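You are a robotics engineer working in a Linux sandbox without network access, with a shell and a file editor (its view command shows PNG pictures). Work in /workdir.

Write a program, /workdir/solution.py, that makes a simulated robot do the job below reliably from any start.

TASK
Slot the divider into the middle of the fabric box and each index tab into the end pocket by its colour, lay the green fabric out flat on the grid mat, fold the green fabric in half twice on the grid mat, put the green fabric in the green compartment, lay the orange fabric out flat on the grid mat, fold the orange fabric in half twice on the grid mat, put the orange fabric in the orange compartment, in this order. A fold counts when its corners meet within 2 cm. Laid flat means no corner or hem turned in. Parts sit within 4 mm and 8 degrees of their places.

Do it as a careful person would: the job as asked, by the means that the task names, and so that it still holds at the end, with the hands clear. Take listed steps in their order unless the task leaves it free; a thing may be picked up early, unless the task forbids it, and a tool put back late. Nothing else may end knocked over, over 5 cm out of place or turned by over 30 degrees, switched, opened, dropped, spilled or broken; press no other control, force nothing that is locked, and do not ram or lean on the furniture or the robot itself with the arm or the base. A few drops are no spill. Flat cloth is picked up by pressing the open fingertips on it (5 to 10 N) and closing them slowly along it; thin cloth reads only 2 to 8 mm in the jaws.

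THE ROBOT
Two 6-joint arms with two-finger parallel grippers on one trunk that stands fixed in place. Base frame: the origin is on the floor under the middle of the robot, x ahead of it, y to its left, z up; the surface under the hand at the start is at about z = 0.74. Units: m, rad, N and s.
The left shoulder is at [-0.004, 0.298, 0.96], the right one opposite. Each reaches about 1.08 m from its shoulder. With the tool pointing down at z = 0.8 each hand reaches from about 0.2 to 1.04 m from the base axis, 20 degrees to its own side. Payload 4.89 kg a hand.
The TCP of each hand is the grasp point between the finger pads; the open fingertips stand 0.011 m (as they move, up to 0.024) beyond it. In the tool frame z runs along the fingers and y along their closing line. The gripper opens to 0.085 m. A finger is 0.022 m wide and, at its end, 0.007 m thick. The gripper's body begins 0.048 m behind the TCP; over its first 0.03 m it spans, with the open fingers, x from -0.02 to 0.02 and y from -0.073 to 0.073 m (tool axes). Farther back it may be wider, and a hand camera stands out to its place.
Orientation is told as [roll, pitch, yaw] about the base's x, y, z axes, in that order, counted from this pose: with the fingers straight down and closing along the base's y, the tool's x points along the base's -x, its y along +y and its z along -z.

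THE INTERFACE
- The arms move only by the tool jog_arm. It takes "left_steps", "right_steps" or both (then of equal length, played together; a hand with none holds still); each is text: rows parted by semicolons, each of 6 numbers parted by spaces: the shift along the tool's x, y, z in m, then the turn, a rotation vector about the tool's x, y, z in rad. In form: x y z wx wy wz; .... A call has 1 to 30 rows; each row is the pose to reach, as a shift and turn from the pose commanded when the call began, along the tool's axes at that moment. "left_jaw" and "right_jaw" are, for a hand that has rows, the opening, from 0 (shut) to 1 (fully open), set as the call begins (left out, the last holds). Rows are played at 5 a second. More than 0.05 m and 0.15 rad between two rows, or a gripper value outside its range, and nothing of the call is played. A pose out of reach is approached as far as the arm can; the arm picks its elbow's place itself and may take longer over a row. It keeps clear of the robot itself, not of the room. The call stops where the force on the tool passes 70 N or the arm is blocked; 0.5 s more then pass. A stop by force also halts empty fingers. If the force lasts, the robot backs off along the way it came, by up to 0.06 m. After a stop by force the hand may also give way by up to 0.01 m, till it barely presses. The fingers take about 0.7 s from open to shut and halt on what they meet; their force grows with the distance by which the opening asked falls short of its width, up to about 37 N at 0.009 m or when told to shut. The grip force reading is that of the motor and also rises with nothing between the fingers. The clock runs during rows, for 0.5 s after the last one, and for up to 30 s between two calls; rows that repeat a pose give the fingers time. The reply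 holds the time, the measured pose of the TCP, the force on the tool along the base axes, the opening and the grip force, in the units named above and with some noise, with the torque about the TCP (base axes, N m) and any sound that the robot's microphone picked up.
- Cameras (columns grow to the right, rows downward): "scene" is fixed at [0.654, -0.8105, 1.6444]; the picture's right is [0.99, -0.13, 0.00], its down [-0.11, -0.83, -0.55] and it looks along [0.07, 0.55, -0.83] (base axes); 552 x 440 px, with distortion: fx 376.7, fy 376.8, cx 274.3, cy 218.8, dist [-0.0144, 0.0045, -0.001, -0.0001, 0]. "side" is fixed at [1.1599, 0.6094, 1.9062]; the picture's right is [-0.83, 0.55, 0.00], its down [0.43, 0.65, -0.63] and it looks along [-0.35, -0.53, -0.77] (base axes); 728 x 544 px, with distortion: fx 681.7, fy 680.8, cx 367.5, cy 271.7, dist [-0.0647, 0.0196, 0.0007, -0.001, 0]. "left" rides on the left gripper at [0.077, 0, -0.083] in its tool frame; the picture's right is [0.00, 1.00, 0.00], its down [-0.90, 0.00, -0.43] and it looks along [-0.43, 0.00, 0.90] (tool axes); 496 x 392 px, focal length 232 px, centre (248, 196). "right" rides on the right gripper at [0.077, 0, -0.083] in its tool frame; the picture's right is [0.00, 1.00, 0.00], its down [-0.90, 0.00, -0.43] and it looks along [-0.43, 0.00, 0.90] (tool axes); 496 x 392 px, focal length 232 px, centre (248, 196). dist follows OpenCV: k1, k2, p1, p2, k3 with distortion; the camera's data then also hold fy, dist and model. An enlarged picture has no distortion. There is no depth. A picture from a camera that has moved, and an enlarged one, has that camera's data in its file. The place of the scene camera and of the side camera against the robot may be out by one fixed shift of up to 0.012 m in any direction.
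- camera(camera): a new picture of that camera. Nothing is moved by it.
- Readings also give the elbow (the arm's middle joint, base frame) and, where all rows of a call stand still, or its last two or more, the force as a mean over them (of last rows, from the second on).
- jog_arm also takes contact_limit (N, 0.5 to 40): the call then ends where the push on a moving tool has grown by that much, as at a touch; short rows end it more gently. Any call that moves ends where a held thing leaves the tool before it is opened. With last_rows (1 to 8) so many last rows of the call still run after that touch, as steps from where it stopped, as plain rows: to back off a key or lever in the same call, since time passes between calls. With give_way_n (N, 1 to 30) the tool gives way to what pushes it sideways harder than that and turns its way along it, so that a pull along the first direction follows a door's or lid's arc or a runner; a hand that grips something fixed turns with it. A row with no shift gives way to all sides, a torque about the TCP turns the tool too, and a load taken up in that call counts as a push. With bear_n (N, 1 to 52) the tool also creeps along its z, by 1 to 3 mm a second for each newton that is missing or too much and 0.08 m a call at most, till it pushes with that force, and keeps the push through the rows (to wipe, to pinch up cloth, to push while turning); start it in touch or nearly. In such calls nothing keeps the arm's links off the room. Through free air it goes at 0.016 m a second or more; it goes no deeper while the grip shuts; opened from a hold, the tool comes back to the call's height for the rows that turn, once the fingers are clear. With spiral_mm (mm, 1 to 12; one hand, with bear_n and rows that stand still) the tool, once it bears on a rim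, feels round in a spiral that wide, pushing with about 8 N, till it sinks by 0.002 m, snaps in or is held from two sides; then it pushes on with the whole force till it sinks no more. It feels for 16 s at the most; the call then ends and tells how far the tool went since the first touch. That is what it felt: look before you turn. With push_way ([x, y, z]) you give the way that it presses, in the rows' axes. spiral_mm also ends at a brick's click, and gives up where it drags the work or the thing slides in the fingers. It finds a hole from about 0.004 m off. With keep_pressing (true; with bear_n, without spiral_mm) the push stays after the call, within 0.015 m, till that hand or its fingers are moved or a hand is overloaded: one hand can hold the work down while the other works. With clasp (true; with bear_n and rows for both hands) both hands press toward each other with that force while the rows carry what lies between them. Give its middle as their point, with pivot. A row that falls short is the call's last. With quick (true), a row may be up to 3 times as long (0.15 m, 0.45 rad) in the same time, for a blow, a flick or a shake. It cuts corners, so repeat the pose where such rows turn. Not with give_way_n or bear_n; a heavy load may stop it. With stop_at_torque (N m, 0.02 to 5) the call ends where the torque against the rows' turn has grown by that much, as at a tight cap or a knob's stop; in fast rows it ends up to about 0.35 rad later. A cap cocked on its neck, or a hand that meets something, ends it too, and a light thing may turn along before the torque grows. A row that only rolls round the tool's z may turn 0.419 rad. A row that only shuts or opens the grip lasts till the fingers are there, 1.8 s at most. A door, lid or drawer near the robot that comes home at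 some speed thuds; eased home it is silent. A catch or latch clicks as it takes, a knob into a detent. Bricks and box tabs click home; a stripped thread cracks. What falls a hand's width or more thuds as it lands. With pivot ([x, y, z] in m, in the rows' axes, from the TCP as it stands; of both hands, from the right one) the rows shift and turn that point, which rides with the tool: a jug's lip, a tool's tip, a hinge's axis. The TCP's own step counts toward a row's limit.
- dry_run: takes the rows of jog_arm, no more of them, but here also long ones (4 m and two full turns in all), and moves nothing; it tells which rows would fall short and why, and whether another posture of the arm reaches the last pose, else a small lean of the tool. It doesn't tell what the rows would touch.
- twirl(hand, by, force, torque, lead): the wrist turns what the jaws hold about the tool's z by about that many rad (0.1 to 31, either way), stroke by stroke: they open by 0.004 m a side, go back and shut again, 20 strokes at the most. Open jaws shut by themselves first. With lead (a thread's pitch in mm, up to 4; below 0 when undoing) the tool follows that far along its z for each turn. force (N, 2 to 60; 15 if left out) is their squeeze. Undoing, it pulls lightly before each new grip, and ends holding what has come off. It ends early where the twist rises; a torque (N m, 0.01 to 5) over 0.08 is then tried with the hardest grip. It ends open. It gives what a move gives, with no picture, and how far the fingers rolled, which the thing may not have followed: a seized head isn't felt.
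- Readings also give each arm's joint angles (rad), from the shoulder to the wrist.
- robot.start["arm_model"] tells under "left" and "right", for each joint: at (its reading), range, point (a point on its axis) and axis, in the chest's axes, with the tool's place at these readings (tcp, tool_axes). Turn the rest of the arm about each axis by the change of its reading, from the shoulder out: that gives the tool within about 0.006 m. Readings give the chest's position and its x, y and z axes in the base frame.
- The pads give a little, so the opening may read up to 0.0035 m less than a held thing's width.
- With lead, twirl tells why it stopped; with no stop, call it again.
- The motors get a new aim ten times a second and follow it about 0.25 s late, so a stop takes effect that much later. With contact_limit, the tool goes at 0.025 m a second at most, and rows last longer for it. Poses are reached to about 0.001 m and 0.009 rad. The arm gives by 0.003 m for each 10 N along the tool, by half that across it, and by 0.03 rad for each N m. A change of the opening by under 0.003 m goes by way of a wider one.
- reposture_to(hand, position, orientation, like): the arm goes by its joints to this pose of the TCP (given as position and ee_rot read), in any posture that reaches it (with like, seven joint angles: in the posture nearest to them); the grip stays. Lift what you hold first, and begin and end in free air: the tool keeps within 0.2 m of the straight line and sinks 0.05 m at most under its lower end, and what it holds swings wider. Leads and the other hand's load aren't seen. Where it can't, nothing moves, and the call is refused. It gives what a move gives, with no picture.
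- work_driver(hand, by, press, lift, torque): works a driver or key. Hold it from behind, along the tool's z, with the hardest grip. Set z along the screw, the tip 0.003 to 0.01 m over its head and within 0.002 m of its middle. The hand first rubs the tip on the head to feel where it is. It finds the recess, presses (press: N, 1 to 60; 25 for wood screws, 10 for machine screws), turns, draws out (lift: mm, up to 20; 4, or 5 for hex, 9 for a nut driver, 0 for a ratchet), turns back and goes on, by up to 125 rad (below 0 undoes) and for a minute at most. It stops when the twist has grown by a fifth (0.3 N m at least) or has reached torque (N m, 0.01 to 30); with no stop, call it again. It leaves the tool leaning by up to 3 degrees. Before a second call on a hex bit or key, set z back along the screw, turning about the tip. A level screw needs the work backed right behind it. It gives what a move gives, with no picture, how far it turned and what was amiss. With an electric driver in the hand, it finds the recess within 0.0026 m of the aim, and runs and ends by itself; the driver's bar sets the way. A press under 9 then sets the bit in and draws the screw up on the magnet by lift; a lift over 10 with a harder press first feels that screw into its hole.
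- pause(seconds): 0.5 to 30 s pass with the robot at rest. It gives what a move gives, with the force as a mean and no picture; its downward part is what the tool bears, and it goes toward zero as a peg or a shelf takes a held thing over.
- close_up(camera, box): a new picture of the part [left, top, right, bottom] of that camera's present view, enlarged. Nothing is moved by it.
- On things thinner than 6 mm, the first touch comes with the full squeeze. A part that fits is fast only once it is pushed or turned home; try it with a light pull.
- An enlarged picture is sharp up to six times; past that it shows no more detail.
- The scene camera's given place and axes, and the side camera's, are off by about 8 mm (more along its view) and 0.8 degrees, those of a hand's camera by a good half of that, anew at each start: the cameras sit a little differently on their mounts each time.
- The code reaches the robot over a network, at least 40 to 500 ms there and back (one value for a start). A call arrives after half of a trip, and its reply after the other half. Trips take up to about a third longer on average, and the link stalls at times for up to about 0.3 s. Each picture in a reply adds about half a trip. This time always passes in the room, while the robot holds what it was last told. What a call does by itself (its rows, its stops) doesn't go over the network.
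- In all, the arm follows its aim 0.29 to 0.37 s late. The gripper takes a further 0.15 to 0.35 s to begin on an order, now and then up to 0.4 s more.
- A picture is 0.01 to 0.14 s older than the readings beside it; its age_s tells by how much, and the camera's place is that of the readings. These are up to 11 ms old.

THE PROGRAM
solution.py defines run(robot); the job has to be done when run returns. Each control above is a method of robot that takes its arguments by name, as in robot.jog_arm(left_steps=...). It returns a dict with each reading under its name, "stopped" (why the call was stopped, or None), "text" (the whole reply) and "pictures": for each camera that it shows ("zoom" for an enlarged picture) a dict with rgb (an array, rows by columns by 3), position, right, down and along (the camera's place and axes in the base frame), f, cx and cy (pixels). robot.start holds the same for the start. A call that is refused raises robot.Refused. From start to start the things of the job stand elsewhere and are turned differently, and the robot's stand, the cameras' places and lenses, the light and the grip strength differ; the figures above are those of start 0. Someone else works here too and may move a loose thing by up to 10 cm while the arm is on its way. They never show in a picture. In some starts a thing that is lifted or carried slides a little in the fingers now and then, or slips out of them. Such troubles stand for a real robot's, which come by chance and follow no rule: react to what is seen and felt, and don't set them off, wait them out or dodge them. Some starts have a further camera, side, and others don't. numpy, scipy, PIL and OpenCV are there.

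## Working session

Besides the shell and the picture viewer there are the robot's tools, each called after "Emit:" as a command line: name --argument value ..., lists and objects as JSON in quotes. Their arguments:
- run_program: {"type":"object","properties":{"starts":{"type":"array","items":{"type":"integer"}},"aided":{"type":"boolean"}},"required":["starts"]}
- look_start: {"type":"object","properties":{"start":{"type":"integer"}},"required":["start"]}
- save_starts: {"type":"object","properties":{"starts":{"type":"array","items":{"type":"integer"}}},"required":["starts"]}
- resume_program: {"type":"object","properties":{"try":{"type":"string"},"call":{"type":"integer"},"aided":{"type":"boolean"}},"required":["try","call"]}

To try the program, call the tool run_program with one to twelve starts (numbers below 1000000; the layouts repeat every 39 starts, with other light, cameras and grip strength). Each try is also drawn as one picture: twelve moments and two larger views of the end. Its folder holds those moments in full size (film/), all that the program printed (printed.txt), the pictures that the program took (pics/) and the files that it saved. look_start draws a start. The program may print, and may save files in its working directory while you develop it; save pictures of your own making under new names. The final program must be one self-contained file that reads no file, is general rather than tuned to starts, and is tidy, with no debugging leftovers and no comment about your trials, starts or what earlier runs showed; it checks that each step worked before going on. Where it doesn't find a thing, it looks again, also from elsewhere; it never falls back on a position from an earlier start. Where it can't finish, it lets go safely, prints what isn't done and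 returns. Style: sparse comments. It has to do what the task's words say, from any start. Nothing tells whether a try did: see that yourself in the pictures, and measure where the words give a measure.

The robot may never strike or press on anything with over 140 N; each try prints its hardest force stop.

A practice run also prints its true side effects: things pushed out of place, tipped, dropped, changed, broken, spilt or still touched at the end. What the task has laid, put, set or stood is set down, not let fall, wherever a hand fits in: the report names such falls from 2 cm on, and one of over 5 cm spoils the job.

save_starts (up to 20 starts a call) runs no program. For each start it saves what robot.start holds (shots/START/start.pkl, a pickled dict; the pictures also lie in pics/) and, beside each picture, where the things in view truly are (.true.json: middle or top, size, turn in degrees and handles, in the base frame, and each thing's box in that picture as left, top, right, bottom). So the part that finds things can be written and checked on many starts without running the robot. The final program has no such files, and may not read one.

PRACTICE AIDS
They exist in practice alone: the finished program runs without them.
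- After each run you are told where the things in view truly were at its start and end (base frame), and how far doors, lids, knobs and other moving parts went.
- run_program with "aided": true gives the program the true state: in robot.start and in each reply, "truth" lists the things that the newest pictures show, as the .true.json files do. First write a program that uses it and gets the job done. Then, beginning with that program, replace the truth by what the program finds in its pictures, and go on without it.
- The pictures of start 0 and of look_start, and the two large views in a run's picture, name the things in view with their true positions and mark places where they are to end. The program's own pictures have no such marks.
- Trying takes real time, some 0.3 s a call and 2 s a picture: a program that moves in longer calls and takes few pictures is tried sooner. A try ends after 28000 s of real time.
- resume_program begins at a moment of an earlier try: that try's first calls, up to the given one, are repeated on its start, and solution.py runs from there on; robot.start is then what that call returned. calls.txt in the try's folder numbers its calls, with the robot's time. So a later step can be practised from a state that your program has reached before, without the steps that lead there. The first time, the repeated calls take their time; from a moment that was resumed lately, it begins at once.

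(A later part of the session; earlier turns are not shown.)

```bash
cd /workdir; sed -n 290,540p src/38_fitter.py
```

```text
        tip = lambda way: way.frame.place([0, 0, FINGERTIP])
        awkward = lambda way: start.holding(way.frame).R[2, 2] + 3 * norm(tip(way) - middle) + 20 * abs(tip(way)[1]) * (not way.flat)
        for way, hand in itertools.product(sorted(lifts(name), key=awkward), HANDS[::-1]):
            if (way.flat or start.place(tip(way))[2] > self.cell.mat.p[2] + 0.012) and self.can_take(hand, name, start, way):
                note('fetch', hand, way.width, way.flat, (1000 * (tip(way) - middle)).round())
                grip = self.take(hand, name, start, way)
                self.lift()
                self.set_down(self.laying(hand, grip))
                return True
        return False

    def ways_out(self, name):
        """Level shifts that nothing blocks, by how well they bring a fallen part into the open and toward the mat."""
        cell, shape, frame = self.cell, PARTS[name], self.cell.parts[name]
        middle, rim, moves = frame.place(shape.middle), frame.place(shape.middle + Outline(shape).rim), []
        chart, tops = skyline(cell.obstacles(name), at_height(middle, cell.mat.p[2]))
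        gaps = ndimage.distance_transform_edt(tops < cell.mat.p[2] + 0.012) * chart.step
        far = np.linalg.norm(chart.points - cell.mat.p, axis=2)
        wave, nearness = far < far.min() + 0.02, np.zeros(far.shape)
        for _ in range(130):
            wave = morph(wave, cv2.MORPH_DILATE, 2) & (gaps > 0.024)
            nearness += 2 * chart.step * wave
        sunk = lambda shift: np.maximum(sample(tops, chart.cell(rim + shift), 0) - rim[:, 2] - 0.004, 0).sum()
        for angle, length in itertools.product(np.arange(24) * np.pi / 12, np.arange(0.02, 0.16, 0.01)):
            shift = length * heading(angle)
            if max(sunk(s * shift) for s in np.linspace(0.1, 1, 19)) <= sunk(0.0):
                room = np.minimum(sample(gaps, chart.cell(rim + shift), 0), 0.05)
                moves.append((room.min() + room.mean() - 0.05 * length + 0.6 * sample(nearness, chart.cell(middle + shift[None]), 0)[0], shift))
        return [shift for _, shift in sorted(moves, key=lambda move: -move[0])]

    def can_press(self, hand, name, p, R):
        return self.reaches(hand, Frame(p, R), 0.01, 0.0) and self.cell.clear(p, R, 0.0, name)

    def pressings(self, name):
        """Hands and poses in which the shut fingertips can press on a fallen part, first near its middle."""
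        shape, frame = PARTS[name], self.cell.parts[name]
        middle, outline, lies = frame.place(shape.middle), Outline(shape), abs(frame.R[2, 1]) > 0.7
        points = sorted(frame.place(shape.middle + (outline.face if lies else outline.rim)), key=lambda p: norm(p - middle) - 3 * p[2] * (not lies))
        for point, hand in itertools.product(points[:None if lies else 20:2], HANDS[::-1]):
            poses = []
            for lean, swing, yaw in itertools.product(np.r_[0.0, 0.15, 0.3:0.8:0.08], (0.0, 0.4, -0.4, 0.8, -0.8), (0.0, 1.6, -1.6, 3.0)):
                axis = turn(swing * UP) @ np.cross(self.body.arms[hand].outward(point), UP)
                R = turn(lean * axis) @ leaning(turn(yaw * UP) @ -axis)
                poses.append((point + (0.003 + 0.011 * abs(R[2, 0])) * UP - FINGERTIP * R[:, 2], R))
            poses = [pose for pose in poses if self.can_press(hand, name, *pose)]
            yield from ((hand, *pose) for pose in poses[::1 + len(poses) // 8])

    def drag(self, name):
        """Presses the shut fingertips on a fallen part and slides it; tells whether there is a way to."""
        body, cell, frame, shifts = self.body, self.cell, self.cell.parts[name], self.ways_out(name)
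        for shift, (hand, p, R) in itertools.product(shifts[:len(shifts) * 2 // 3 + 1], itertools.islice(self.pressings(name), 40)):
            if all(self.can_press(hand, name, p + s * shift, R) for s in (1.0, 0.5)):
                note('drag', hand, (1000 * cell.box.local(p + FINGERTIP * R[:, 2])).round(), (1000 * shift @ cell.box.R).round(), R[:, 2].round(2))
                pressing = {'bear_n': 4, 'push_way': (-UP @ R).round(3).tolist()}
                body.travel({hand: self.above(hand, Frame(p, R)), other(hand): cell.park(other(hand))}, {hand: 0.0})
                body.move(hand, p + 0.01 * UP, R, 0.08)
                body.stay([hand], 8, **pressing)
                p = body.pose(hand)[0]
                body.play({hand: [(p + s * shift, R) for s in eased(5 + int(norm(shift) / 0.007))]}, contact_limit=15, **pressing)
                body.move(hand, *self.above(hand, self.tool(hand)), 0.1)
                cell.parts[name] = Frame(frame.p + shift, frame.R)
                return True
        return False

    def watch_from(self, hand, pose, target):
        """Where the free hand's camera sees the target crosswise to the view of the hand that holds it."""
        watcher, options = other(hand), []
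        sight = level(target - Frame(*pose).holding(self.eyes.mounts[hand]).p)
        for swing, tilt in itertools.product(np.arange(-1.8, 1.9, 0.2), (0.9, 1.05)):
            view = self.cell.viewpoint(watcher, target, swing, tilt, 0.33)
            if self.body.room({hand: pose, watcher: view}) > 0.05:
                across = abs(np.cross(level(view[1][:, 2]), sight)[2])
                options.append((min(across, 0.85) - 0.05 * abs(swing) - 0.1 * tilt, view))
        if not options:
            raise Trouble('the box is out of sight')
        return max(options, key=lambda option: option[0])[1]

    def gauge(self, hand, name, guess):
        """A part's frame against the box, from both hands' cameras; None if the box is no longer there."""
        cell, shape, views = self.cell, PARTS[name], []
        around = np.vstack([guess.place(shape.corners), self.seats(name)[0].place(shape.corners)])
        others = cell.scene(name, hands=True)[1:]
        for camera in (hand, other(hand)):
            view = self.eyes.look(camera, around, 0.03 if name == 'brown' else 0.07)
            box, share = fit([view], BOX, cell.box, (0.004, 0.002, 0.006, 0.012), (0.008, 0.004, 0.002, 0.001), others + [(shape, guess)])
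            note('register', camera, (1000 * cell.box.local(box.p)).round(1), '%.2f' % share)
            if share < 0.35:
                return None
            if camera == hand:
                cell.move_box(box)
            view.move_to(cell.box.holding(box.relative(view)))
            views.append(view)
        for reach in (0.006, 0.02):
            frame, share = fit(views, shape, guess, (reach, reach, 10 * reach, 0.03), (reach, 0.6 * reach, 0.002, 0.001), others + [(BOX, cell.box)])
            note('gauge', (1000 * guess.local(frame.p)).round(1), np.degrees(rotvec(guess.R.T @ frame.R)).round(1), (1000 * cell.box.local(frame.p)).round(1), '%.2f' % share)
            if share > (0.38 if norm(frame.p - guess.p) < 0.003 else 0.5):
                return frame
        raise Trouble('the %s is not where it was expected' % NAMES[name])

    def hover(self, hand, name, grip):
        """Carries the part over the box to just above its seat, with the other hand watching."""
        body, here = self.body, self.tool(hand)
        seat = self.seat_for(hand, name, grip, here.holding(grip.inverse()))
        if seat is None:
            raise Trouble('the seat of the %s is out of reach' % NAMES[name])
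        over = raised(seat.holding(grip).pose, RIM - SEATS[name][2])
        body.travel({other(hand): self.watch_from(hand, over, seat.p + 0.04 * UP)})
        p, R = raised(over, 0.045)
        inside = p + 0.45 * at_height(self.cell.box.p - seat.p, 0.0)
        self.carry([body.in_reach(hand, place, R) for place in (inside, (inside + 2 * p) / 3 - 0.02 * UP, p - 0.027 * UP)])

    def lower(self, hand, tool, height, outward):
        """Lowers the part from a height over its seat till it meets something; gives the height that is left.

        A tab passes outside the wall's top, then follows the wall into its pocket, more closely if it has caught on it."""
        depths = np.r_[0.002, 0.004, 0.006, 0.007, np.arange(0.008, 0.0161, 0.002), np.linspace(0.019, height - 0.0005, int(height / 0.003) - 5)]
        self.body.settle(hand, tool.p + 0.002 * outward + height * UP, tool.R)
        left = height
        for limit, inward in ((5, 0.0008), (9, 0.003)):
            way = [(np.interp(z, [0.006, 0.008, 0.016, 0.022], [0.002, -inward, -inward, 0.0]), min(height - z, left + 0.001))
                   for z in depths if height - z < left + 0.004]
            stopped = self.body.play({hand: [(tool.p + aside * outward + z * UP, tool.R) for aside, z in way]}, contact_limit=limit)
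            left = self.body.pose(hand)[0][2] - tool.p[2]
            note('lower', (1000 * (self.body.pose(hand)[0] - tool.p) @ self.cell.box.R).round(1), self.body.force(hand), stopped and stopped[:160])
            self.check_hold()
            if left < 0.005:
                break
        return left

    def insert(self, hand, name, grip):
        body, cell, height = self.body, self.cell, RIM + 0.003 - SEATS[name][2]
        self.hover(hand, name, grip)
        for attempt in range(7):
            part = self.gauge(hand, name, self.tool(hand).holding(grip.inverse()))
            self.check_hold()
            if part is None:
                if not cell.spot_box([self.eyes.look(other(hand))]):
                    raise Trouble('the box is no longer where it was')
                self.carry([body.in_reach(hand, *raised(body.pose(hand), 0.04))])
                self.hover(hand, name, grip)
                continue
            grip = part.relative(self.tool(hand))
            seat = max(self.seats(name), key=lambda seat: seat.R[:, 0] @ part.R[:, 0])
            tool = seat.nudged(np.r_[cell.chance.uniform(-0.001, 0.001, 2) * (attempt > 1), 0, 0, 0, 0]).holding(grip)
            if not self.reaches(hand, tool, height, -0.004):
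                raise Trouble('the seat of the %s is out of reach' % NAMES[name])
            if self.lower(hand, tool, height, np.sign(SEATS[name][0]) * cell.box.R[:, 0]) < 0.008:
                self.release()
                cell.parts[name] = seat
                cell.parts[name] = self.gauge(hand, name, seat) or Frame(tool.p, seat.R)
                return
            self.carry([raised(body.pose(hand), height + 0.004 - body.pose(hand)[0][2] + tool.p[2])], 0.06)
        raise Trouble('the %s does not go into its seat' % NAMES[name])

    def meeting(self, name, way):
        """A frame over the mat in which the left hand can take the part from the right, and its hold."""
        for yaw, tilt, k, second in itertools.product((0.0, 0.3, -0.3), (0.8, 0.6, 1.0), (1, -1), HOLDS[name][:2]):
            up, back = (turn(yaw * UP) @ turn([angle, 0, 0]) @ UP for angle in (-tilt, np.pi / 2 - tilt))
            frame = Frame(self.cell.mat.place([-0.05, 0.05 + 0.04 * k, 0.12]), np.column_stack([np.cross(up, back), -back, up]))
            poses = {'right': frame.holding(way.frame).pose, 'left': frame.holding(second.frame).pose}
            if self.body.room(poses) > -0.004 and self.seat_for('left', name, second.frame, frame):
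                return frame, second
        return None

    def hand_over(self, name, grip, frame, way):
        body, tool = self.body, frame.holding(way.frame)
        body.travel({'right': frame.holding(grip).pose, 'left': (tool.p - 0.08 * tool.R[:, 2], tool.R)}, {'left': 0.03})
        body.settle('right', *frame.holding(grip).pose)
        self.check_hold()
        seen, share = fit([self.eyes.look('left', frame.place(PARTS[name].corners), 0.03)], PARTS[name], frame, (0.004, 0.004, 0.03, 0.03),
                          (0.008, 0.004, 0.002), self.cell.scene(name, hands=True)[-2:])
        note('meeting', (1000 * frame.local(seen.p)).round(1), '%.2f' % share)
        tool = (seen if share > 0.4 else frame).holding(way.frame)
        body.move('left', tool.p - 0.035 * tool.R[:, 2], tool.R, 0.1)
        blocked = body.move('left', *tool.pose, 0.025, contact_limit=5)
        if not blocked:
            body.stay(['left'], 5, 0.0)
        note('handed', blocked, body.width('left'), body.force('left'))
        if blocked or abs(body.width('left') - way.width) > 0.004:
            body.move('left', tool.p - 0.08 * tool.R[:, 2], tool.R, 0.05, 0.03)
            raise Trouble('the left hand missed the %s' % NAMES[name])
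        self.release()
        self.held = 'left', name, way.width
        body.travel({'right': self.cell.park('right')})
        self.carry([body.in_reach('left', self.cell.mat.place([0, 0.1, 0.15]), self.seat_for('left', name, way.frame, frame).holding(way.frame).R)])
        return way.frame

    def draw_rack(self):
        """Slides the rack nearer by one of its parts, no more than brings them all into reach."""
        cell = self.cell
        middle = np.mean([frame.p for frame in cell.racks.values()], axis=0)
        out = self.body.arms['right'].outward(middle)
        moves = itertools.product(np.arange(0.008, 0.038 - self.drawn[0], 0.005), np.arange(-0.36, 0.37, 0.06))
        for shift, swing in sorted((move for move in moves if abs(move[1] + self.drawn[1]) < 0.37), key=lambda move: np.hypot(move[0], 0.1 * move[1])):
            move = Frame.flat(middle - shift * out, swing).holding(Frame.flat(-middle, 0.0))
            if all(any(self.reaches('right', move.holding(start).holding(way.frame), 0.025, 0.011) and self.seat_for('right', name, way.frame, start)
                       for way in HOLDS[name] if not way.flat for start in alike(name, cell.parts[name])[:2]) for name in self.racked):
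                for name in sorted(self.racked):
                    for start, way in self.ways_to_take('right', name, HOLDS[name], 0.0):
                        note('draw', name, shift, swing)
                        self.take('right', name, start, way)
                        self.drawn += shift, swing
                        self.body.move('right', *move.holding(self.tool('right')).pose, 0.02, contact_limit=12)
                        self.release()
                        return
        raise Trouble('the rack is out of reach')

    def attempt(self, name):
        for start, way in self.ways_to_take('right', name, HOLDS[name]):
            if self.seat_for('right', name, way.frame, start):
                grip = self.take('right', name, start, way)
                self.lift()
                return self.insert('right', name, grip)
        for start, way in self.ways_to_take('right', name, ACROSS if name == 'brown' else ()):
            if self.meeting(name, way):
                grip = self.take('right', name, start, way)
                self.lift()
                return self.insert('left', name, self.hand_over(name, grip, *self.meeting(name, way)))
        if name in self.racked:
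            self.draw_rack()
        elif not self.fetch(name) and not (self.sure and self.drag(name)):
            raise Trouble('the %s cannot be gripped where it is' % NAMES[name])

    def slot(self, name):
        """Tries till the part is seen to sit in its seat, or the same trouble has come up too often."""
        cell, trouble, troubles = self.cell, None, collections.Counter()
        for attempt in range(12):
            try:
                if cell.box is None or trouble:
                    views = cell.overview()
                    cell.find_box(views)
                    self.locate(name, views)
                elif attempt or name not in cell.parts:
                    self.locate(name)
                trouble = None
                if not self.is_seated(name):
                    self.attempt(name)
                if self.is_seated(name):
                    return
            except Trouble as failure:
                note('TROUBLE', failure)
                trouble = str(failure)
                troubles[trouble] += 1
                self.set_down()
                if troubles[trouble] > 3:
                    raise
        raise Trouble(trouble or 'the %s does not sit in its seat' % NAMES[name])
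```

```bash
cd /workdir; cat src/20_solids.py src/35_cell.py
```

```text
# ---------------------------------------------------------------- seeing the box, the divider and the tabs

MATERIALS = ['wood', 'green', 'orange', 'brown']


def likeness(view, material):
    """A picture that is near 1 on a material and falls off on what usually lies round it."""
    if material not in view.known:
        red, blue, bright = view.tones()
        light = np.log((bright + 1) / WHITE)
        view.known[material] = np.clip({
            'wood': lambda: -blue / 0.3,
            'green': lambda: np.minimum(-red, -blue) / 0.3,
            'orange': lambda: (np.minimum(red, -1.2 * blue) + 0.15 * light - 0.1) / 0.3,
            'brown': lambda: np.minimum(1.6 * red + 0.7 * blue - 0.08 * light - 0.11, -1.2 * blue) / 0.27,
        }[material](), 0, 1.5)
    return view.known[material]


class Shape:
    """A thing made of blocks; each is a material, two opposite corners and how far its top is drawn in along x."""

    def __init__(self, blocks, spacing):
        self.materials = np.array([MATERIALS.index(block[0]) for block in blocks])
        self.bounds = np.array([np.sort(block[1:3], axis=0) for block in blocks])
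        self.low, self.high = self.bounds[:, 0].min(0), self.bounds[:, 1].max(0)
        self.middle = (self.low + self.high) / 2
        self.corners, normals, edges = [], [], []
        for (material, _, _, taper), (low, high) in zip(blocks, self.bounds):
            corners = np.array(list(itertools.product(*zip(low, high))))
            corners[1::2, 0] += taper * np.array([1, 1, -1, -1])
            slope = taper / (high[2] - low[2])
            normals.append([[-1, 0, slope], [1, 0, slope], [0, -1, 0], [0, 1, 0], [0, 0, -1], [0, 0, 1]])
            self.corners.append(corners)
            for start, end in ((corners[i], corners[i + k]) for i in range(8) for k in (1, 2, 4) if not i & k):
                length, along = norm(end - start), unit(end - start)
                inset = min(length / 2, 0.005)
                for s in np.linspace(inset, length - inset, 1 + int((length - 2 * inset) / spacing)):
                    edges.append(np.r_[start + s * along, along, MATERIALS.index(material)])
        self.normals, edges = np.array(normals), np.array(edges)
        self.offsets = np.einsum('bfk,bck->bfc', self.normals, self.corners).max(2)
        self.corners = np.vstack(self.corners)
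        self.points, self.tangents, self.kinds = edges[:, :3], edges[:, 3:6], edges[:, 6].astype(int)

    def cast(self, origin, rays):
        """How far each ray goes till it meets the thing, and the material that it meets."""
        slopes = (rays @ self.normals.reshape(-1, 3).T).reshape((-1,) + self.offsets.shape) + 1e-12
        depths = (self.offsets - self.normals @ origin) / slopes
        enter, leave = np.where(slopes < 0, depths, 0.0).max(2), np.where(slopes > 0, depths, np.inf).min(2)
        enter[enter >= leave] = np.inf
        return enter.min(1), self.materials[enter.argmin(1)]

    def distance(self, points):
        beyond = np.maximum(self.bounds[:, 0] - points[:, None], points[:, None] - self.bounds[:, 1])
        return np.linalg.norm(np.maximum(beyond, 0), axis=2).min(1)


def box_shape():
    blocks = [('wood', (-0.174, -0.09, 0.0), (0.174, 0.09, 0.0055), 0)]
    for k, colour in ((-1, 'green'), (1, 'orange')):
        blocks += [(colour, (0.0102 * k, -0.0827, 0.0), (0.167 * k, 0.0827, 0.0062), 0),
                   ('wood', (0.168 * k, -0.09, 0.0), (0.174 * k, 0.09, 0.05), 0),
                   ('wood', (-0.174, 0.084 * k, 0.0), (0.174, 0.09 * k, 0.05), 0),
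                   ('wood', (0.174 * k, -0.03, 0.019), (0.1835 * k, 0.03, 0.043), 0),
                   ('wood', (-0.008, 0.076 * k, 0.0), (0.008, 0.084 * k, 0.048), 0)]
    return Shape(blocks, 0.005)


BOX = box_shape()
PARTS = {'brown': Shape([('brown', (-0.082, -0.003, 0.0), (0.082, 0.003, 0.044), 0),
                         ('brown', (-0.035, -0.003, 0.044), (0.035, 0.003, 0.066), 0.01)], 0.003),
         **{colour: Shape([(colour, (-0.025, -0.002, 0.0), (0.025, 0.002, 0.056), 0)], 0.002) for colour in ('green', 'orange')}}
RACKS = {name: Shape([('wood', (-shape.high[0] - 0.018, -0.022, -0.006), (shape.high[0] + 0.018, 0.022, 0.016), 0)], 1.0) for name, shape in PARTS.items()}


def hand_shape(opening):
    blocks = [('wood', (-0.038, -0.045, -0.3), (0.038, 0.045, -0.055), 0)]
    for k in (1, -1):
        blocks += [('wood', (-0.012, k * (opening / 2 + 0.0005), -0.02), (0.012, k * (opening / 2 + 0.014), 0.024), 0),
                   ('wood', (-0.02, k * max(opening / 2 - 0.005, 0.004), -0.09), (0.02, k * (0.05 + 0.3 * opening), -0.014), 0)]
    return Shape(blocks, 1.0)


def seen_at(view, pixels, scene):
    """The depth and the material at each pixel for a list of (shape, frame); the material is -1 where none of them is."""
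    rays = view.rays(pixels)
    depths, materials = np.array([shape.cast(frame.local(view.p), rays @ frame.R) for shape, frame in scene]).transpose(1, 0, 2)
    nearest = depths.argmin(0), np.arange(len(rays))
    return depths[nearest], np.where(np.isfinite(depths[nearest]), materials[nearest], -1).astype(int)


def borders(view, shape, frame, others):
    """The edge points at which a thing's material ends in a view, the more telling material at each, and the way into it."""
    points, tangents = frame.place(shape.points), shape.tangents @ frame.R.T
    index = np.flatnonzero(view.inside(view.project(points), 4) & ((points - view.p) @ view.R[:, 2] > 0.03))
    across = np.cross(points[index] - view.p, tangents[index])
    across /= np.linalg.norm(across, axis=1, keepdims=True) + 1e-9
    reach = np.linalg.norm(points[index] - view.p, axis=1)
    (near, first), (far, second) = (seen_at(view, view.project(points[index] + k * across), [(shape, frame)] + others) for k in (2e-4, -2e-4))
    kinds = shape.kinds[index]
    keep = (np.minimum(near, far) > reach - 0.003) & ((first == kinds) != (second == kinds))
    behind = np.where(first == kinds, second, first)
    cues = np.where(np.isin(behind, (1, 2)), behind, kinds)
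    return index[keep], cues[keep], (across * np.where(first == cues, 1, -1)[:, None])[keep]


def fit(views, shape, frame, spread, reaches, others=()):
    """Moves a thing till its edges meet those in the views; also gives the share of them that then do.

    The spread tells how far off it may be: sideways, in height, in tilt and in heading."""
    spread, x = np.repeat(spread, [2, 1, 2, 1]), np.zeros(6)
    pivot = Frame.flat(frame.place(shape.middle), 0.0)
    placed = lambda x: pivot.nudged(x).holding(pivot.relative(frame))

    def misses(x):
        now = placed(x)
        return np.concatenate([((view.project(now.place(points)) - found) * normals).sum(1) / scale for view, scale, points, found, normals in edges])

    for reach in list(reaches) + [0.0]:
        now, edges, sought = placed(x), [], 0
        for view in views:
            index, cues, inward = borders(view, shape, now, list(others))
            for kind in np.unique(cues):
                own = cues == kind
                points, tangents = shape.points[index[own]], shape.tangents[index[own]] @ now.R.T
                scale, image = view.scale(now.place(points.mean(0))), np.sqrt(view.rgb / view.white, dtype=np.float32)
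                if reach:
                    image = np.dstack([np.tanh(1.5 * likeness(view, MATERIALS[kind])), image])
                found, normals, steep = find_edges(view, image, now.place(points), tangents, max(reach, 0.0005) * scale, inward[own] if reach else None)
                keep, sought = steep > (0.003 if reach else 0.08), sought + own.sum()
                edges.append((view, scale + 1000, points[keep], found[keep], normals[keep]))
        if sum(len(edge[2]) for edge in edges) < 12:
            return frame, 0.0
        for _ in range(5):
            miss = misses(x)
            weights = 0.3 / np.hypot(miss, max(reach / 5, 0.0002))
            slopes = np.column_stack([(misses(x + 0.01 * step) - miss) * 100 * weights for step in np.diag(spread)])
            x = x - spread * np.linalg.solve(slopes.T @ slopes + np.eye(6), slopes.T @ (miss * weights) + x / spread)
        if reach:
            share = (np.abs(misses(x)) < 0.0004).sum() / max(sought, 45 * len(views))
    return placed(x), share


def spot_box(views, table):
    """The box's likeliest frames, from the green and orange floors that lie side by side."""
    chart, found = Chart(np.array([0.8, 0.0, table + 0.015]), (0.55, 0.9), 0.004), []
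    for view in views:
        masks = (morph(chart.draw(view, likeness(view, colour)) > 0.7, cv2.MORPH_CLOSE, 2) for colour in ('green', 'orange'))
        for green, orange in itertools.product(*(blobs(morph(mask, cv2.MORPH_OPEN, 6), 300)[:3] for mask in masks)):
            a, b = chart.points[green].mean(0), chart.points[orange].mean(0)
            if abs(norm(b - a) - 0.177) < 0.04:
                found.append((min(green.sum(), orange.sum()), Frame.flat(at_height((a + b) / 2, table), bearing(b - a))))
    return [frame for _, frame in sorted(found, key=lambda option: -option[0])[:3]]


def spot_part(views, name, centre, half):
    """The likeliest frames of a part, standing or lying, by how well its outline covers its colour."""
    shape, found = PARTS[name], []
    images = [cv2.GaussianBlur(np.minimum(likeness(view, name), 1), (0, 0), 0.001 * view.scale(centre)) for view in views]
    grid = np.array(list(itertools.product(*[np.linspace(a - 0.006, b + 0.006, n) for a, b, n in zip(shape.low, shape.high, (int(120 * shape.high[0]) + 5, 1, 8))])))
    grid[:, 1] = 0.0
    gap = shape.distance(grid)
    for stance, height in ((0.0, 0.004), (0.0, 0.03), (np.pi / 2, 0.003)):
        shown = grid[:, 2] > (-1 if stance else 0.018)
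        inside, ring = shown & (gap == 0), shown & (gap > 0.003) & (gap < 0.012)
        points, worth = grid[inside | ring], (inside / inside.sum() - ring / ring.sum())[inside | ring]
        anchor = grid[inside].mean(0)
        chart = Chart(centre + (height + (0 if stance else anchor[2])) * UP, (half, half), 0.004)
        cover = np.mean([chart.draw(view, image) for view, image in zip(views, images)], axis=0)
        cover[morph(cover > 0.45, cv2.MORPH_OPEN, 13)] = 0
        places = chart.points[cover > 0.45][np.argsort(-cover[cover > 0.45])[:1500]]
        options = []
        for yaw in np.arange(0, 2 * np.pi if stance and name == 'brown' else np.pi, np.pi / 16) if len(places) else ():
            R = turn(yaw * UP) @ turn([stance, 0, 0])
            facing = [np.abs((places - view.p) @ R[:, 1]) / np.linalg.norm(places - view.p, axis=1) + 0.1 for view in views]
            scores = [sample(image, view.project(places[:, None] + (points - anchor) @ R.T), 0) @ worth for view, image in zip(views, images)]
            scores = np.average(scores, axis=0, weights=facing)
            options.append((scores.max(), Frame(places[scores.argmax()] - R @ anchor, R)))
        found += [option for i, option in enumerate(options) if option[0] >= max(options[i - 1][0], options[(i + 1) % len(options)][0], 0.3)]
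    return [frame for _, frame in sorted(found, key=lambda option: -option[0])[:4]]


def settled(shape, frame):
    """The frame set exactly upright or flat, if it nearly is."""
    for axis in frame.R.T[1:]:
        if abs(axis[2]) > 0.995:
            R = turn(np.cross(axis, UP * np.sign(axis[2]))) @ frame.R
            return Frame(frame.place(shape.middle) - R @ shape.middle, R)
    return frame


# ---------------------------------------------------------------- the table

class Cell:
    """The robot, and what it has seen on the table."""

    def __init__(self, robot):
        self.body = Body(robot)
        self.eyes = Eyes(self.body)
        self.chance = np.random.default_rng(0)
        self.mat = self.box = self.brink = None
        self.parts, self.racks = {}, {}

    def park(self, hand):
        return at_height(self.body.arms[hand].base + [0.44, -0.3 if hand == 'left' else -0.08, 0], TABLE_GUESS + 0.31), TOOL_DOWN

    def viewpoint(self, hand, target, swing, tilt, distance, roll=0.0):
        """The pose from which a hand's camera looks outward and down at a target."""
        ahead = turn(swing * UP) @ self.body.arms[hand].outward(target)
        return self.eyes.aimed(hand, target, ahead * np.sin(tilt) - UP * np.cos(tilt), distance, turn(roll * UP) @ np.cross(UP, ahead))

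    def view_of(self, target, swing, tilt, distance, roll=0.0, size=None):
        """A picture of a target by the right hand, from as near the given direction as it can get."""
        for less, more in ((1.0, 0.0), (0.7, 0.1), (0.4, 0.2), (0.0, 0.3), (0.0, 0.6)):
            poses = {'right': self.viewpoint('right', target, swing * less, min(tilt + more, 1.1), distance, roll * less), 'left': self.park('left')}
            if self.body.room(poses) > 0.03:
                self.body.travel(poses, dict.fromkeys(HANDS, FULL_OPEN))
                return self.eyes.look('right', size and [target], size)
        raise Trouble('a place is out of sight')

    def touch(self, point):
        """The height of the table at a point, by feel."""
        body, (p, R) = self.body, (at_height(point, TABLE_GUESS + FINGERTIP), leaning(np.cross(UP, self.body.arms['right'].outward(point))))
        body.travel({'right': (p + 0.07 * UP, R)}, {'right': 0.02})
        body.move('right', p + 0.012 * UP, R, 0.12)
        for _ in range(4):
            body.stay(['right'], 7, bear_n=6)
            if body.force('right')[2] > 4:
                height = body.pose('right')[0][2] - FINGERTIP
                body.move('right', p + 0.07 * UP, R)
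                return height
        raise Trouble('the table was not felt')

    def find_mat(self):
        """Finds the mat, and by it the colour casts of the cameras and the seat of the right one."""
        eyes, mat = self.eyes, spot_mat(self.eyes.first.values())
        for y in (0.0, -0.3, 0.2, None):
            if mat:
                break
            if y is None:
                raise Trouble('the mat was not found')
            mat = spot_mat([self.view_of(np.array([0.7, y, TABLE_GUESS]), 0.0, 0.3, 0.5)] + [eyes.look(camera) for camera in eyes.fixed])
        table = self.touch(mat.p)
        note('table %.4f' % table)
        views = [self.view_of(mat.p, 0.0, 0.09, 0.42)]
        mat = spot_mat(views) or mat
        mat.p[2] = table
        eyes.white['right'] = views[0].white = table_white(views[0], mat)
        eyes.white['left'] = table_white(eyes.look('left'), mat)
        if any(eyes.white[hand] is None for hand in HANDS):
            raise Trouble('the table round the mat was not seen')
        views += [self.view_of(mat.p, *way) for way in ((1.05, 0.26, 0.33, -2.45), (-1.2, 0.26, 0.36, 2.6), (0.0, 0.44, 0.34, 2.6))]
        self.mat, eyes.seats['right'] = calibrate(views, mat)
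        self.brink = table_edge(views, self.mat) or table_edge(self.overview(3), self.mat)
        if self.brink is None:
            raise Trouble("the table's edge was not found")
        note('mat', self.mat.p, np.degrees(bearing(self.mat.R[:, 0])), eyes.seats['right'], self.brink, eyes.white)

    def overview(self, attempt=0):
        """Two wide views of the table; further attempts look farther round the mat."""
        u, v = ((0.06, -0.03), (0.1, -0.25), (0.08, 0.2), (-0.1, -0.1))[attempt % 4]
        return [self.view_of(self.mat.place([u, v, 0]), swing, 0.5, 0.5) for swing in (0.6, -0.6)]

    def scene(self, but=None, hands=False):
        """The solid things, each as a shape and a frame."""
        things = [(BOX, self.box)] if self.box and but != 'box' else []
        things += [(PARTS[name], frame) for name, frame in self.parts.items() if name != but]
        return things + [(hand_shape(self.body.width(hand)), Frame(*self.body.pose(hand))) for hand in HANDS if hands]

    def obstacles(self, but=None):
        return self.scene(but) + [(RACKS[name], frame) for name, frame in self.racks.items()]

    def spot_box(self, views):
        """Looks for the box in these views, first where it last was; what is in it moves along."""
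        found, best = None, 0.4
        for frame in ([self.box] if self.box else []) + spot_box(views, self.mat.p[2]):
            frame, share = fit(views, BOX, frame, (0.02, 0.001, 0.003, 0.05), (0.02, 0.01, 0.005, 0.0025, 0.0015), self.scene('box'))
            note('box', frame.p, np.degrees(bearing(frame.R[:, 0])).round(1), '%.2f' % share)
            if share > best:
                found, best = frame, share
            if best > 0.68:
                break
        if found:
            self.move_box(found)
        return bool(found)

    def move_box(self, frame):
        for name, part in self.parts.items():
            if self.box and (np.abs(self.box.local(part.p)) < BOX.high + 0.002).all():
                self.parts[name] = frame.holding(self.box.relative(part))
        self.box = frame

    def find_box(self, views=()):
        if not self.spot_box(views) and not any(self.spot_box(self.overview(attempt)) for attempt in (2, 0, 1)):
            raise Trouble('the box was not found')

    def find_heap(self, colour):
        """Roughly where a fabric lies."""
        chart = Chart(self.mat.p + 0.01 * UP, (0.4, 0.65), 0.004, bearing(self.mat.R[:, 0]))
        for attempt in (1, 0, 3):
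            for view in self.overview(attempt):
                mask = (chart.draw(view, dyed(view, colour)) > 0.4) & self.free(chart.points)
                for blob in blobs(morph(morph(mask, cv2.MORPH_CLOSE, 3), cv2.MORPH_OPEN, 4), 250):
                    if 0.2 < mask[blob].mean() < 0.97:
                        return chart.points[blob].mean(0)
        raise Trouble('the %s fabric was not found' % colour)

    def free(self, points):
        """Where a fabric may lie: on the mat's side of the box, and off the rack."""
        free = self.box.local(points)[..., 1] * np.sign(self.box.local(self.mat.p)[1]) > BOX.high[1] + 0.003
        for name, frame in self.racks.items():
            free &= (np.abs(frame.local(points)[..., :2]) > RACKS[name].high[:2]).any(-1)
        return free

    def clear(self, p, R, opening=0.034, but=None):
        """Whether a hand at this pose keeps off the solid things, and with all but its fingers off the table."""
        fingers = [[0, k * (opening / 2 + out), z, r] for k in (1, -1) for out, z, r in ((0.012, -0.03, 0.018), (0.002, -0.006, 0.011), (0.002, 0.009, 0.011))]
        balls = np.vstack([Arm.HAND[1:], [0, 0, -0.15, 0.05], fingers])
        centres, radii = p + balls[:, :3] @ R.T, balls[:, 3]
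        if (centres[:-6, 2] - radii[:-6]).min() < self.mat.p[2] + 0.004:
            return False
        return all((shape.distance(frame.local(centres)) > radii + 0.002).all() for shape, frame in self.obstacles(but))
```

```bash
cd /workdir; sed -n '/^class Eyes/,/^def /p' src/10_vision.py | head -90; cat tools/lib.py; ls tools; for n in 200 202 203 204 205 206 207 208 209 210 211; do echo -n "$n: "; grep -h "register left" runs/031_start$n/notes.txt | sed 's/.*left //' | tr -s ' ' | tr '\n' ';'; echo; done
```

```text
class Eyes:
    """Takes pictures and corrects them for colour cast and for the hand cameras' seats."""

    def __init__(self, body):
        self.body = body
        self.first = {name: View(picture) for name, picture in body.now['pictures'].items()}
        self.fixed = [name for name in self.first if name not in HANDS]
        self.white = {}
        self.seats = {hand: np.zeros(6) for hand in HANDS}
        self.mounts = {hand: Frame(*body.pose(hand)).relative(self.first[hand]) for hand in HANDS}

    def look(self, camera, points=None, margin=0.02):
        """A new picture, enlarged to what lies round the given points."""
        view, box = copy.copy(self.first[camera]), None
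        if camera in HANDS:
            view.move_to(Frame(*self.body.pose(camera)).holding(self.mounts[camera]).nudged(self.seats[camera]))
        if points is not None:
            pixels, pad = view.project(points), margin * view.scale(np.mean(points, axis=0))
            low, high = pixels.min(0) - pad, pixels.max(0) + pad
            size = np.minimum(np.maximum(high - low, view.size / 6), view.size)
            corner = np.clip((low + high - size) / 2, 0, view.size - size)
            box = [int(v) for v in np.r_[corner, corner + size]] if (size < 0.9 * view.size).all() else None
        robot = self.body.robot
        reply = robot.camera(camera=camera) if box is None else robot.close_up(camera=camera, box=box)
        view = View(next(iter(reply['pictures'].values())), self.white.get(camera))
        if camera in HANDS:
            view.move_to(Frame(view.p, view.R).nudged(self.seats[camera]))
        return view

    def aimed(self, hand, target, direction, distance, closing):
        """The tool's pose at which its camera sees a target from a distance, clear of the fingers."""
        R = tool_frame(direction, closing) @ turn([0.0, 0.2, 0.0])
        return target - unit(direction) * distance - R @ self.mounts[hand].p, R
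import glob,sys,pickle,os
sys.path.insert(0,'/workdir/tools')
from logmont import mont
for f in sorted(glob.glob('/workdir/src/[0-9]*.py')): exec(compile(open(f).read(),f,'exec'))
np.set_printoptions(precision=4,suppress=True,linewidth=200)
def start(s): return pickle.load(open(f'/workdir/shots/{s}/start.pkl','rb'))
def log(r): return pickle.load(open(glob.glob(f'/workdir/runs/{r}')[0]+'/log.pkl','rb'))
def thing(tr,name):
    for t in tr or []:
        if t["name"]==name: return t
def asview(e):
    v=View.__new__(View); v.__dict__.update(e['view']); v.known={}
    if v.rgb.ndim<3: v.rgb=cv2.imdecode(v.rgb,1)
    if 'tool' in e['view']: v.tool=Frame(*e['view']['tool'])
    return v
def draw_mask(v,m,c=(255,255,0)):
    im=v.rgb.copy() if isinstance(v,View) else v
    cv2.drawContours(im,cv2.findContours(m.astype(np.uint8),cv2.RETR_LIST,cv2.CHAIN_APPROX_NONE)[0],-1,c,1); return im
MATF=Frame.flat([.725,-.226,.742],np.radians(-9))
def draw_cloth(v,c,crop=True):
    px=v.project(c.chart.points).astype(np.float32); im=cv2.remap(v.rgb,px,None,cv2.INTER_LINEAR)
    for p,h in zip(c.chart.cell(c.edge),c.hem): cv2.circle(im,tuple(int(round(x)) for x in p),0,(255,255,0) if h else (255,0,255),-1)
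    for k in c.corners:
        a,b=(tuple(int(x) for x in c.chart.cell(q)) for q in (k.tip,k.tip+0.03*k.inward)); cv2.line(im,a,b,(255,0,0),2)
    for h in c.hems():
        idx=(h.corner.index+h.sense*np.arange(15,int(h.length*1000),6))%len(c.edge)
        for i in idx:
            p,a,n=c.spot(i); cv2.circle(im,tuple(int(x) for x in c.chart.cell(p+n*(0.008 if h.sense>0 else 0.012))),1,(0,255,255) if h.end else (255,255,255),-1)
        a,b=(tuple(int(x) for x in c.chart.cell(q)) for q in (h.corner.tip,h.corner.tip+0.02*h.corner.side(h.sense))); cv2.line(im,a,b,(0,0,255) if h.sense>0 else (0,0,0),2)
    im=im[::-1].copy()
    for k in c.corners:
        x,y=c.chart.cell(k.tip+0.04*k.inward); cv2.putText(im,'%.2f/%d'%(k.merit,k.missing*1000),(int(x)-30,im.shape[0]-int(y)),0,0.45,(255,255,255),2); cv2.putText(im,'%.2f/%d'%(k.merit,k.missing*1000),(int(x)-30,im.shape[0]-int(y)),0,0.45,(0,0,0),1)
    if crop:
        x,y=c.chart.cell(c.middle); y=im.shape[0]-y; r=190
        im=cv2.getRectSubPix(im,(2*r,2*r),(float(x),float(y)))
    return im
def colour_of(v):
    ch=Chart(MATF.p,(.13,.13),.003); return max(('green','orange'),key=lambda c:ch.draw(v,dyed(v,c)).sum())
note=mark=report=truly=lambda *a,**k:None
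brief.py
cal2.py
cal3.py
collect.py
colstat.py
crop.py
drops.py
ears.py
ears2.py
endmont.py
fake.py
fakefold.py
fakerun.py
fits.py
flats.py
flats2.py
flats3.py
folds.py
geo.py
hems.py
kin.py
lib.py
logmont.py
mids.py
mont.py
pics.py
reach.py
reach2.py
reach3.py
reach4.py
regauge.py
s29.py
s29b.py
s29c.py
s30.py
s31.py
seq.py
seq2.py
seq3.py
st1.py
st2.py
stow2.py
stow3.py
stowed.py
t1.py
t10.py
t2.py
t3.py
t4.py
t7.py
t8.py
t9.py
t_blk.py
t_blk2.py
t_box.py
t_br.py
t_brown.py
t_cases.py
t_ev.py
t_far.py
t_fold2.py
t_g.py
t_inspect.py
t_plan.py
t_search.py
t_tone.py
t_two.py
t_v.py
t_why.py
t_z.py
tails.py
tones.py
trials.py
200: [ 5.2 3.2 -4.8] 0.90;[ 5.9 3.5 -5.9] 0.83;[ 4. 2.6 -3.5] 0.63;[ 5. -0. -4.8] 0.71;[ 3.2 5.2 -0.1] 0.67;[ 2.9 -0.7 -0.1] 0.60;
202: [-5.1 0.5 1.3] 0.89;[-5. 0.2 1.2] 0.88;[-3.8 4. 2.6] 0.89;[-3.8 3.7 2.8] 0.96;[-1.9 0.7 0. ] 0.82;[-2.8 0.9 0.6] 0.88;
203: [-5.1 1. 0.5] 0.86;[-5.7 1.2 0.5] 0.86;[-5. 4.4 -0.3] 0.74;[-4.7 4.5 0.4] 0.80;[-4.8 4. 0.5] 0.77;[-4.6 4.3 0.5] 0.87;
204: [ 6.5 -5. -7.1] 0.90;[ 6. -5.1 -7.6] 0.90;[-1.4 -5.8 -7.9] 0.74;[-1.5 -5.3 -6.7] 0.56;[-2.6 0.2 0.3] 0.62;[-3.1 -0.3 0.1] 0.67;
205: [1.1 2.8 6.5] 0.69;[0.4 3.6 6.5] 0.77;[2. 0.7 4.6] 0.59;[1. 1.3 8.2] 0.67;[ 3. -2. 6.] 0.59;[ 3.2 -2.5 5.5] 0.71;[ 3.6 -2.5 5. ] 0.50;[ 4.5 -3.9 1.7] 0.53;
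206: [-4.7 -0.2 0.2] 0.89;[-4.5 0.5 -1. ] 0.88;[-5.6 1.7 -2.7] 0.71;[-5.4 1.9 -2.6] 0.75;[-3.8 1.3 0.3] 0.67;[-4.5 2.4 0.4] 0.60;
207: [-2.7 -3.7 -4.3] 0.84;[-2.9 -3.4 -4.6] 0.83;[-4.1 -0.9 -3.8] 0.72;[-4. -0.8 -3.3] 0.80;[-4.3 -0.2 -2.6] 0.75;[-4.8 -0.3 -2.2] 0.77;
208: [-8.1 -4.3 -1.8] 0.49;[-5.2 -6.7 -5.4] 0.55;[-5.4 -6.3 -4.9] 0.43;[-5.7 -7. -4.8] 0.51;[-6.2 -5.7 -5. ] 0.68;[ 0.5 -1.9 -1.2] 0.31;[ 0.6 -2.6 -5.4] 0.59;[ 3. -1.3 -2.2] 0.37;[ 0.5 -3. -6.4] 0.52;[-9. 4.1 -2.2] 0.63;[-8.2 0.3 -4.5] 0.73;
209: [-1.9 -1.6 3.2] 0.89;[-1.4 -1. 1.7] 0.80;[-1.3 0.8 3. ] 0.72;[-1.3 1.4 2.7] 0.87;[-0.7 1. 1.4] 0.73;[-0.6 0.5 1.2] 0.88;
210: [ 4.9 -1. 3.9] 0.64;[ 9.4 -0.4 3. ] 0.68;[ 5.2 -4.9 5.1] 0.55;[ 6.4 -8.7 2.8] 0.77;[ 7.1 -8.5 2.6] 0.70;[ 6.7 -9.1 2.4] 0.78;
211: [-6.2 0.5 4.6] 0.84;[-6.3 0.3 4.4] 0.74;[-5. 4.2 3.8] 0.71;[-4.5 3.6 3.1] 0.78;[-2.2 0.8 1.1] 0.47;[-0.2 1.1 1.4] 0.57;[-2.2 2.7 2.1] 0.53;
```

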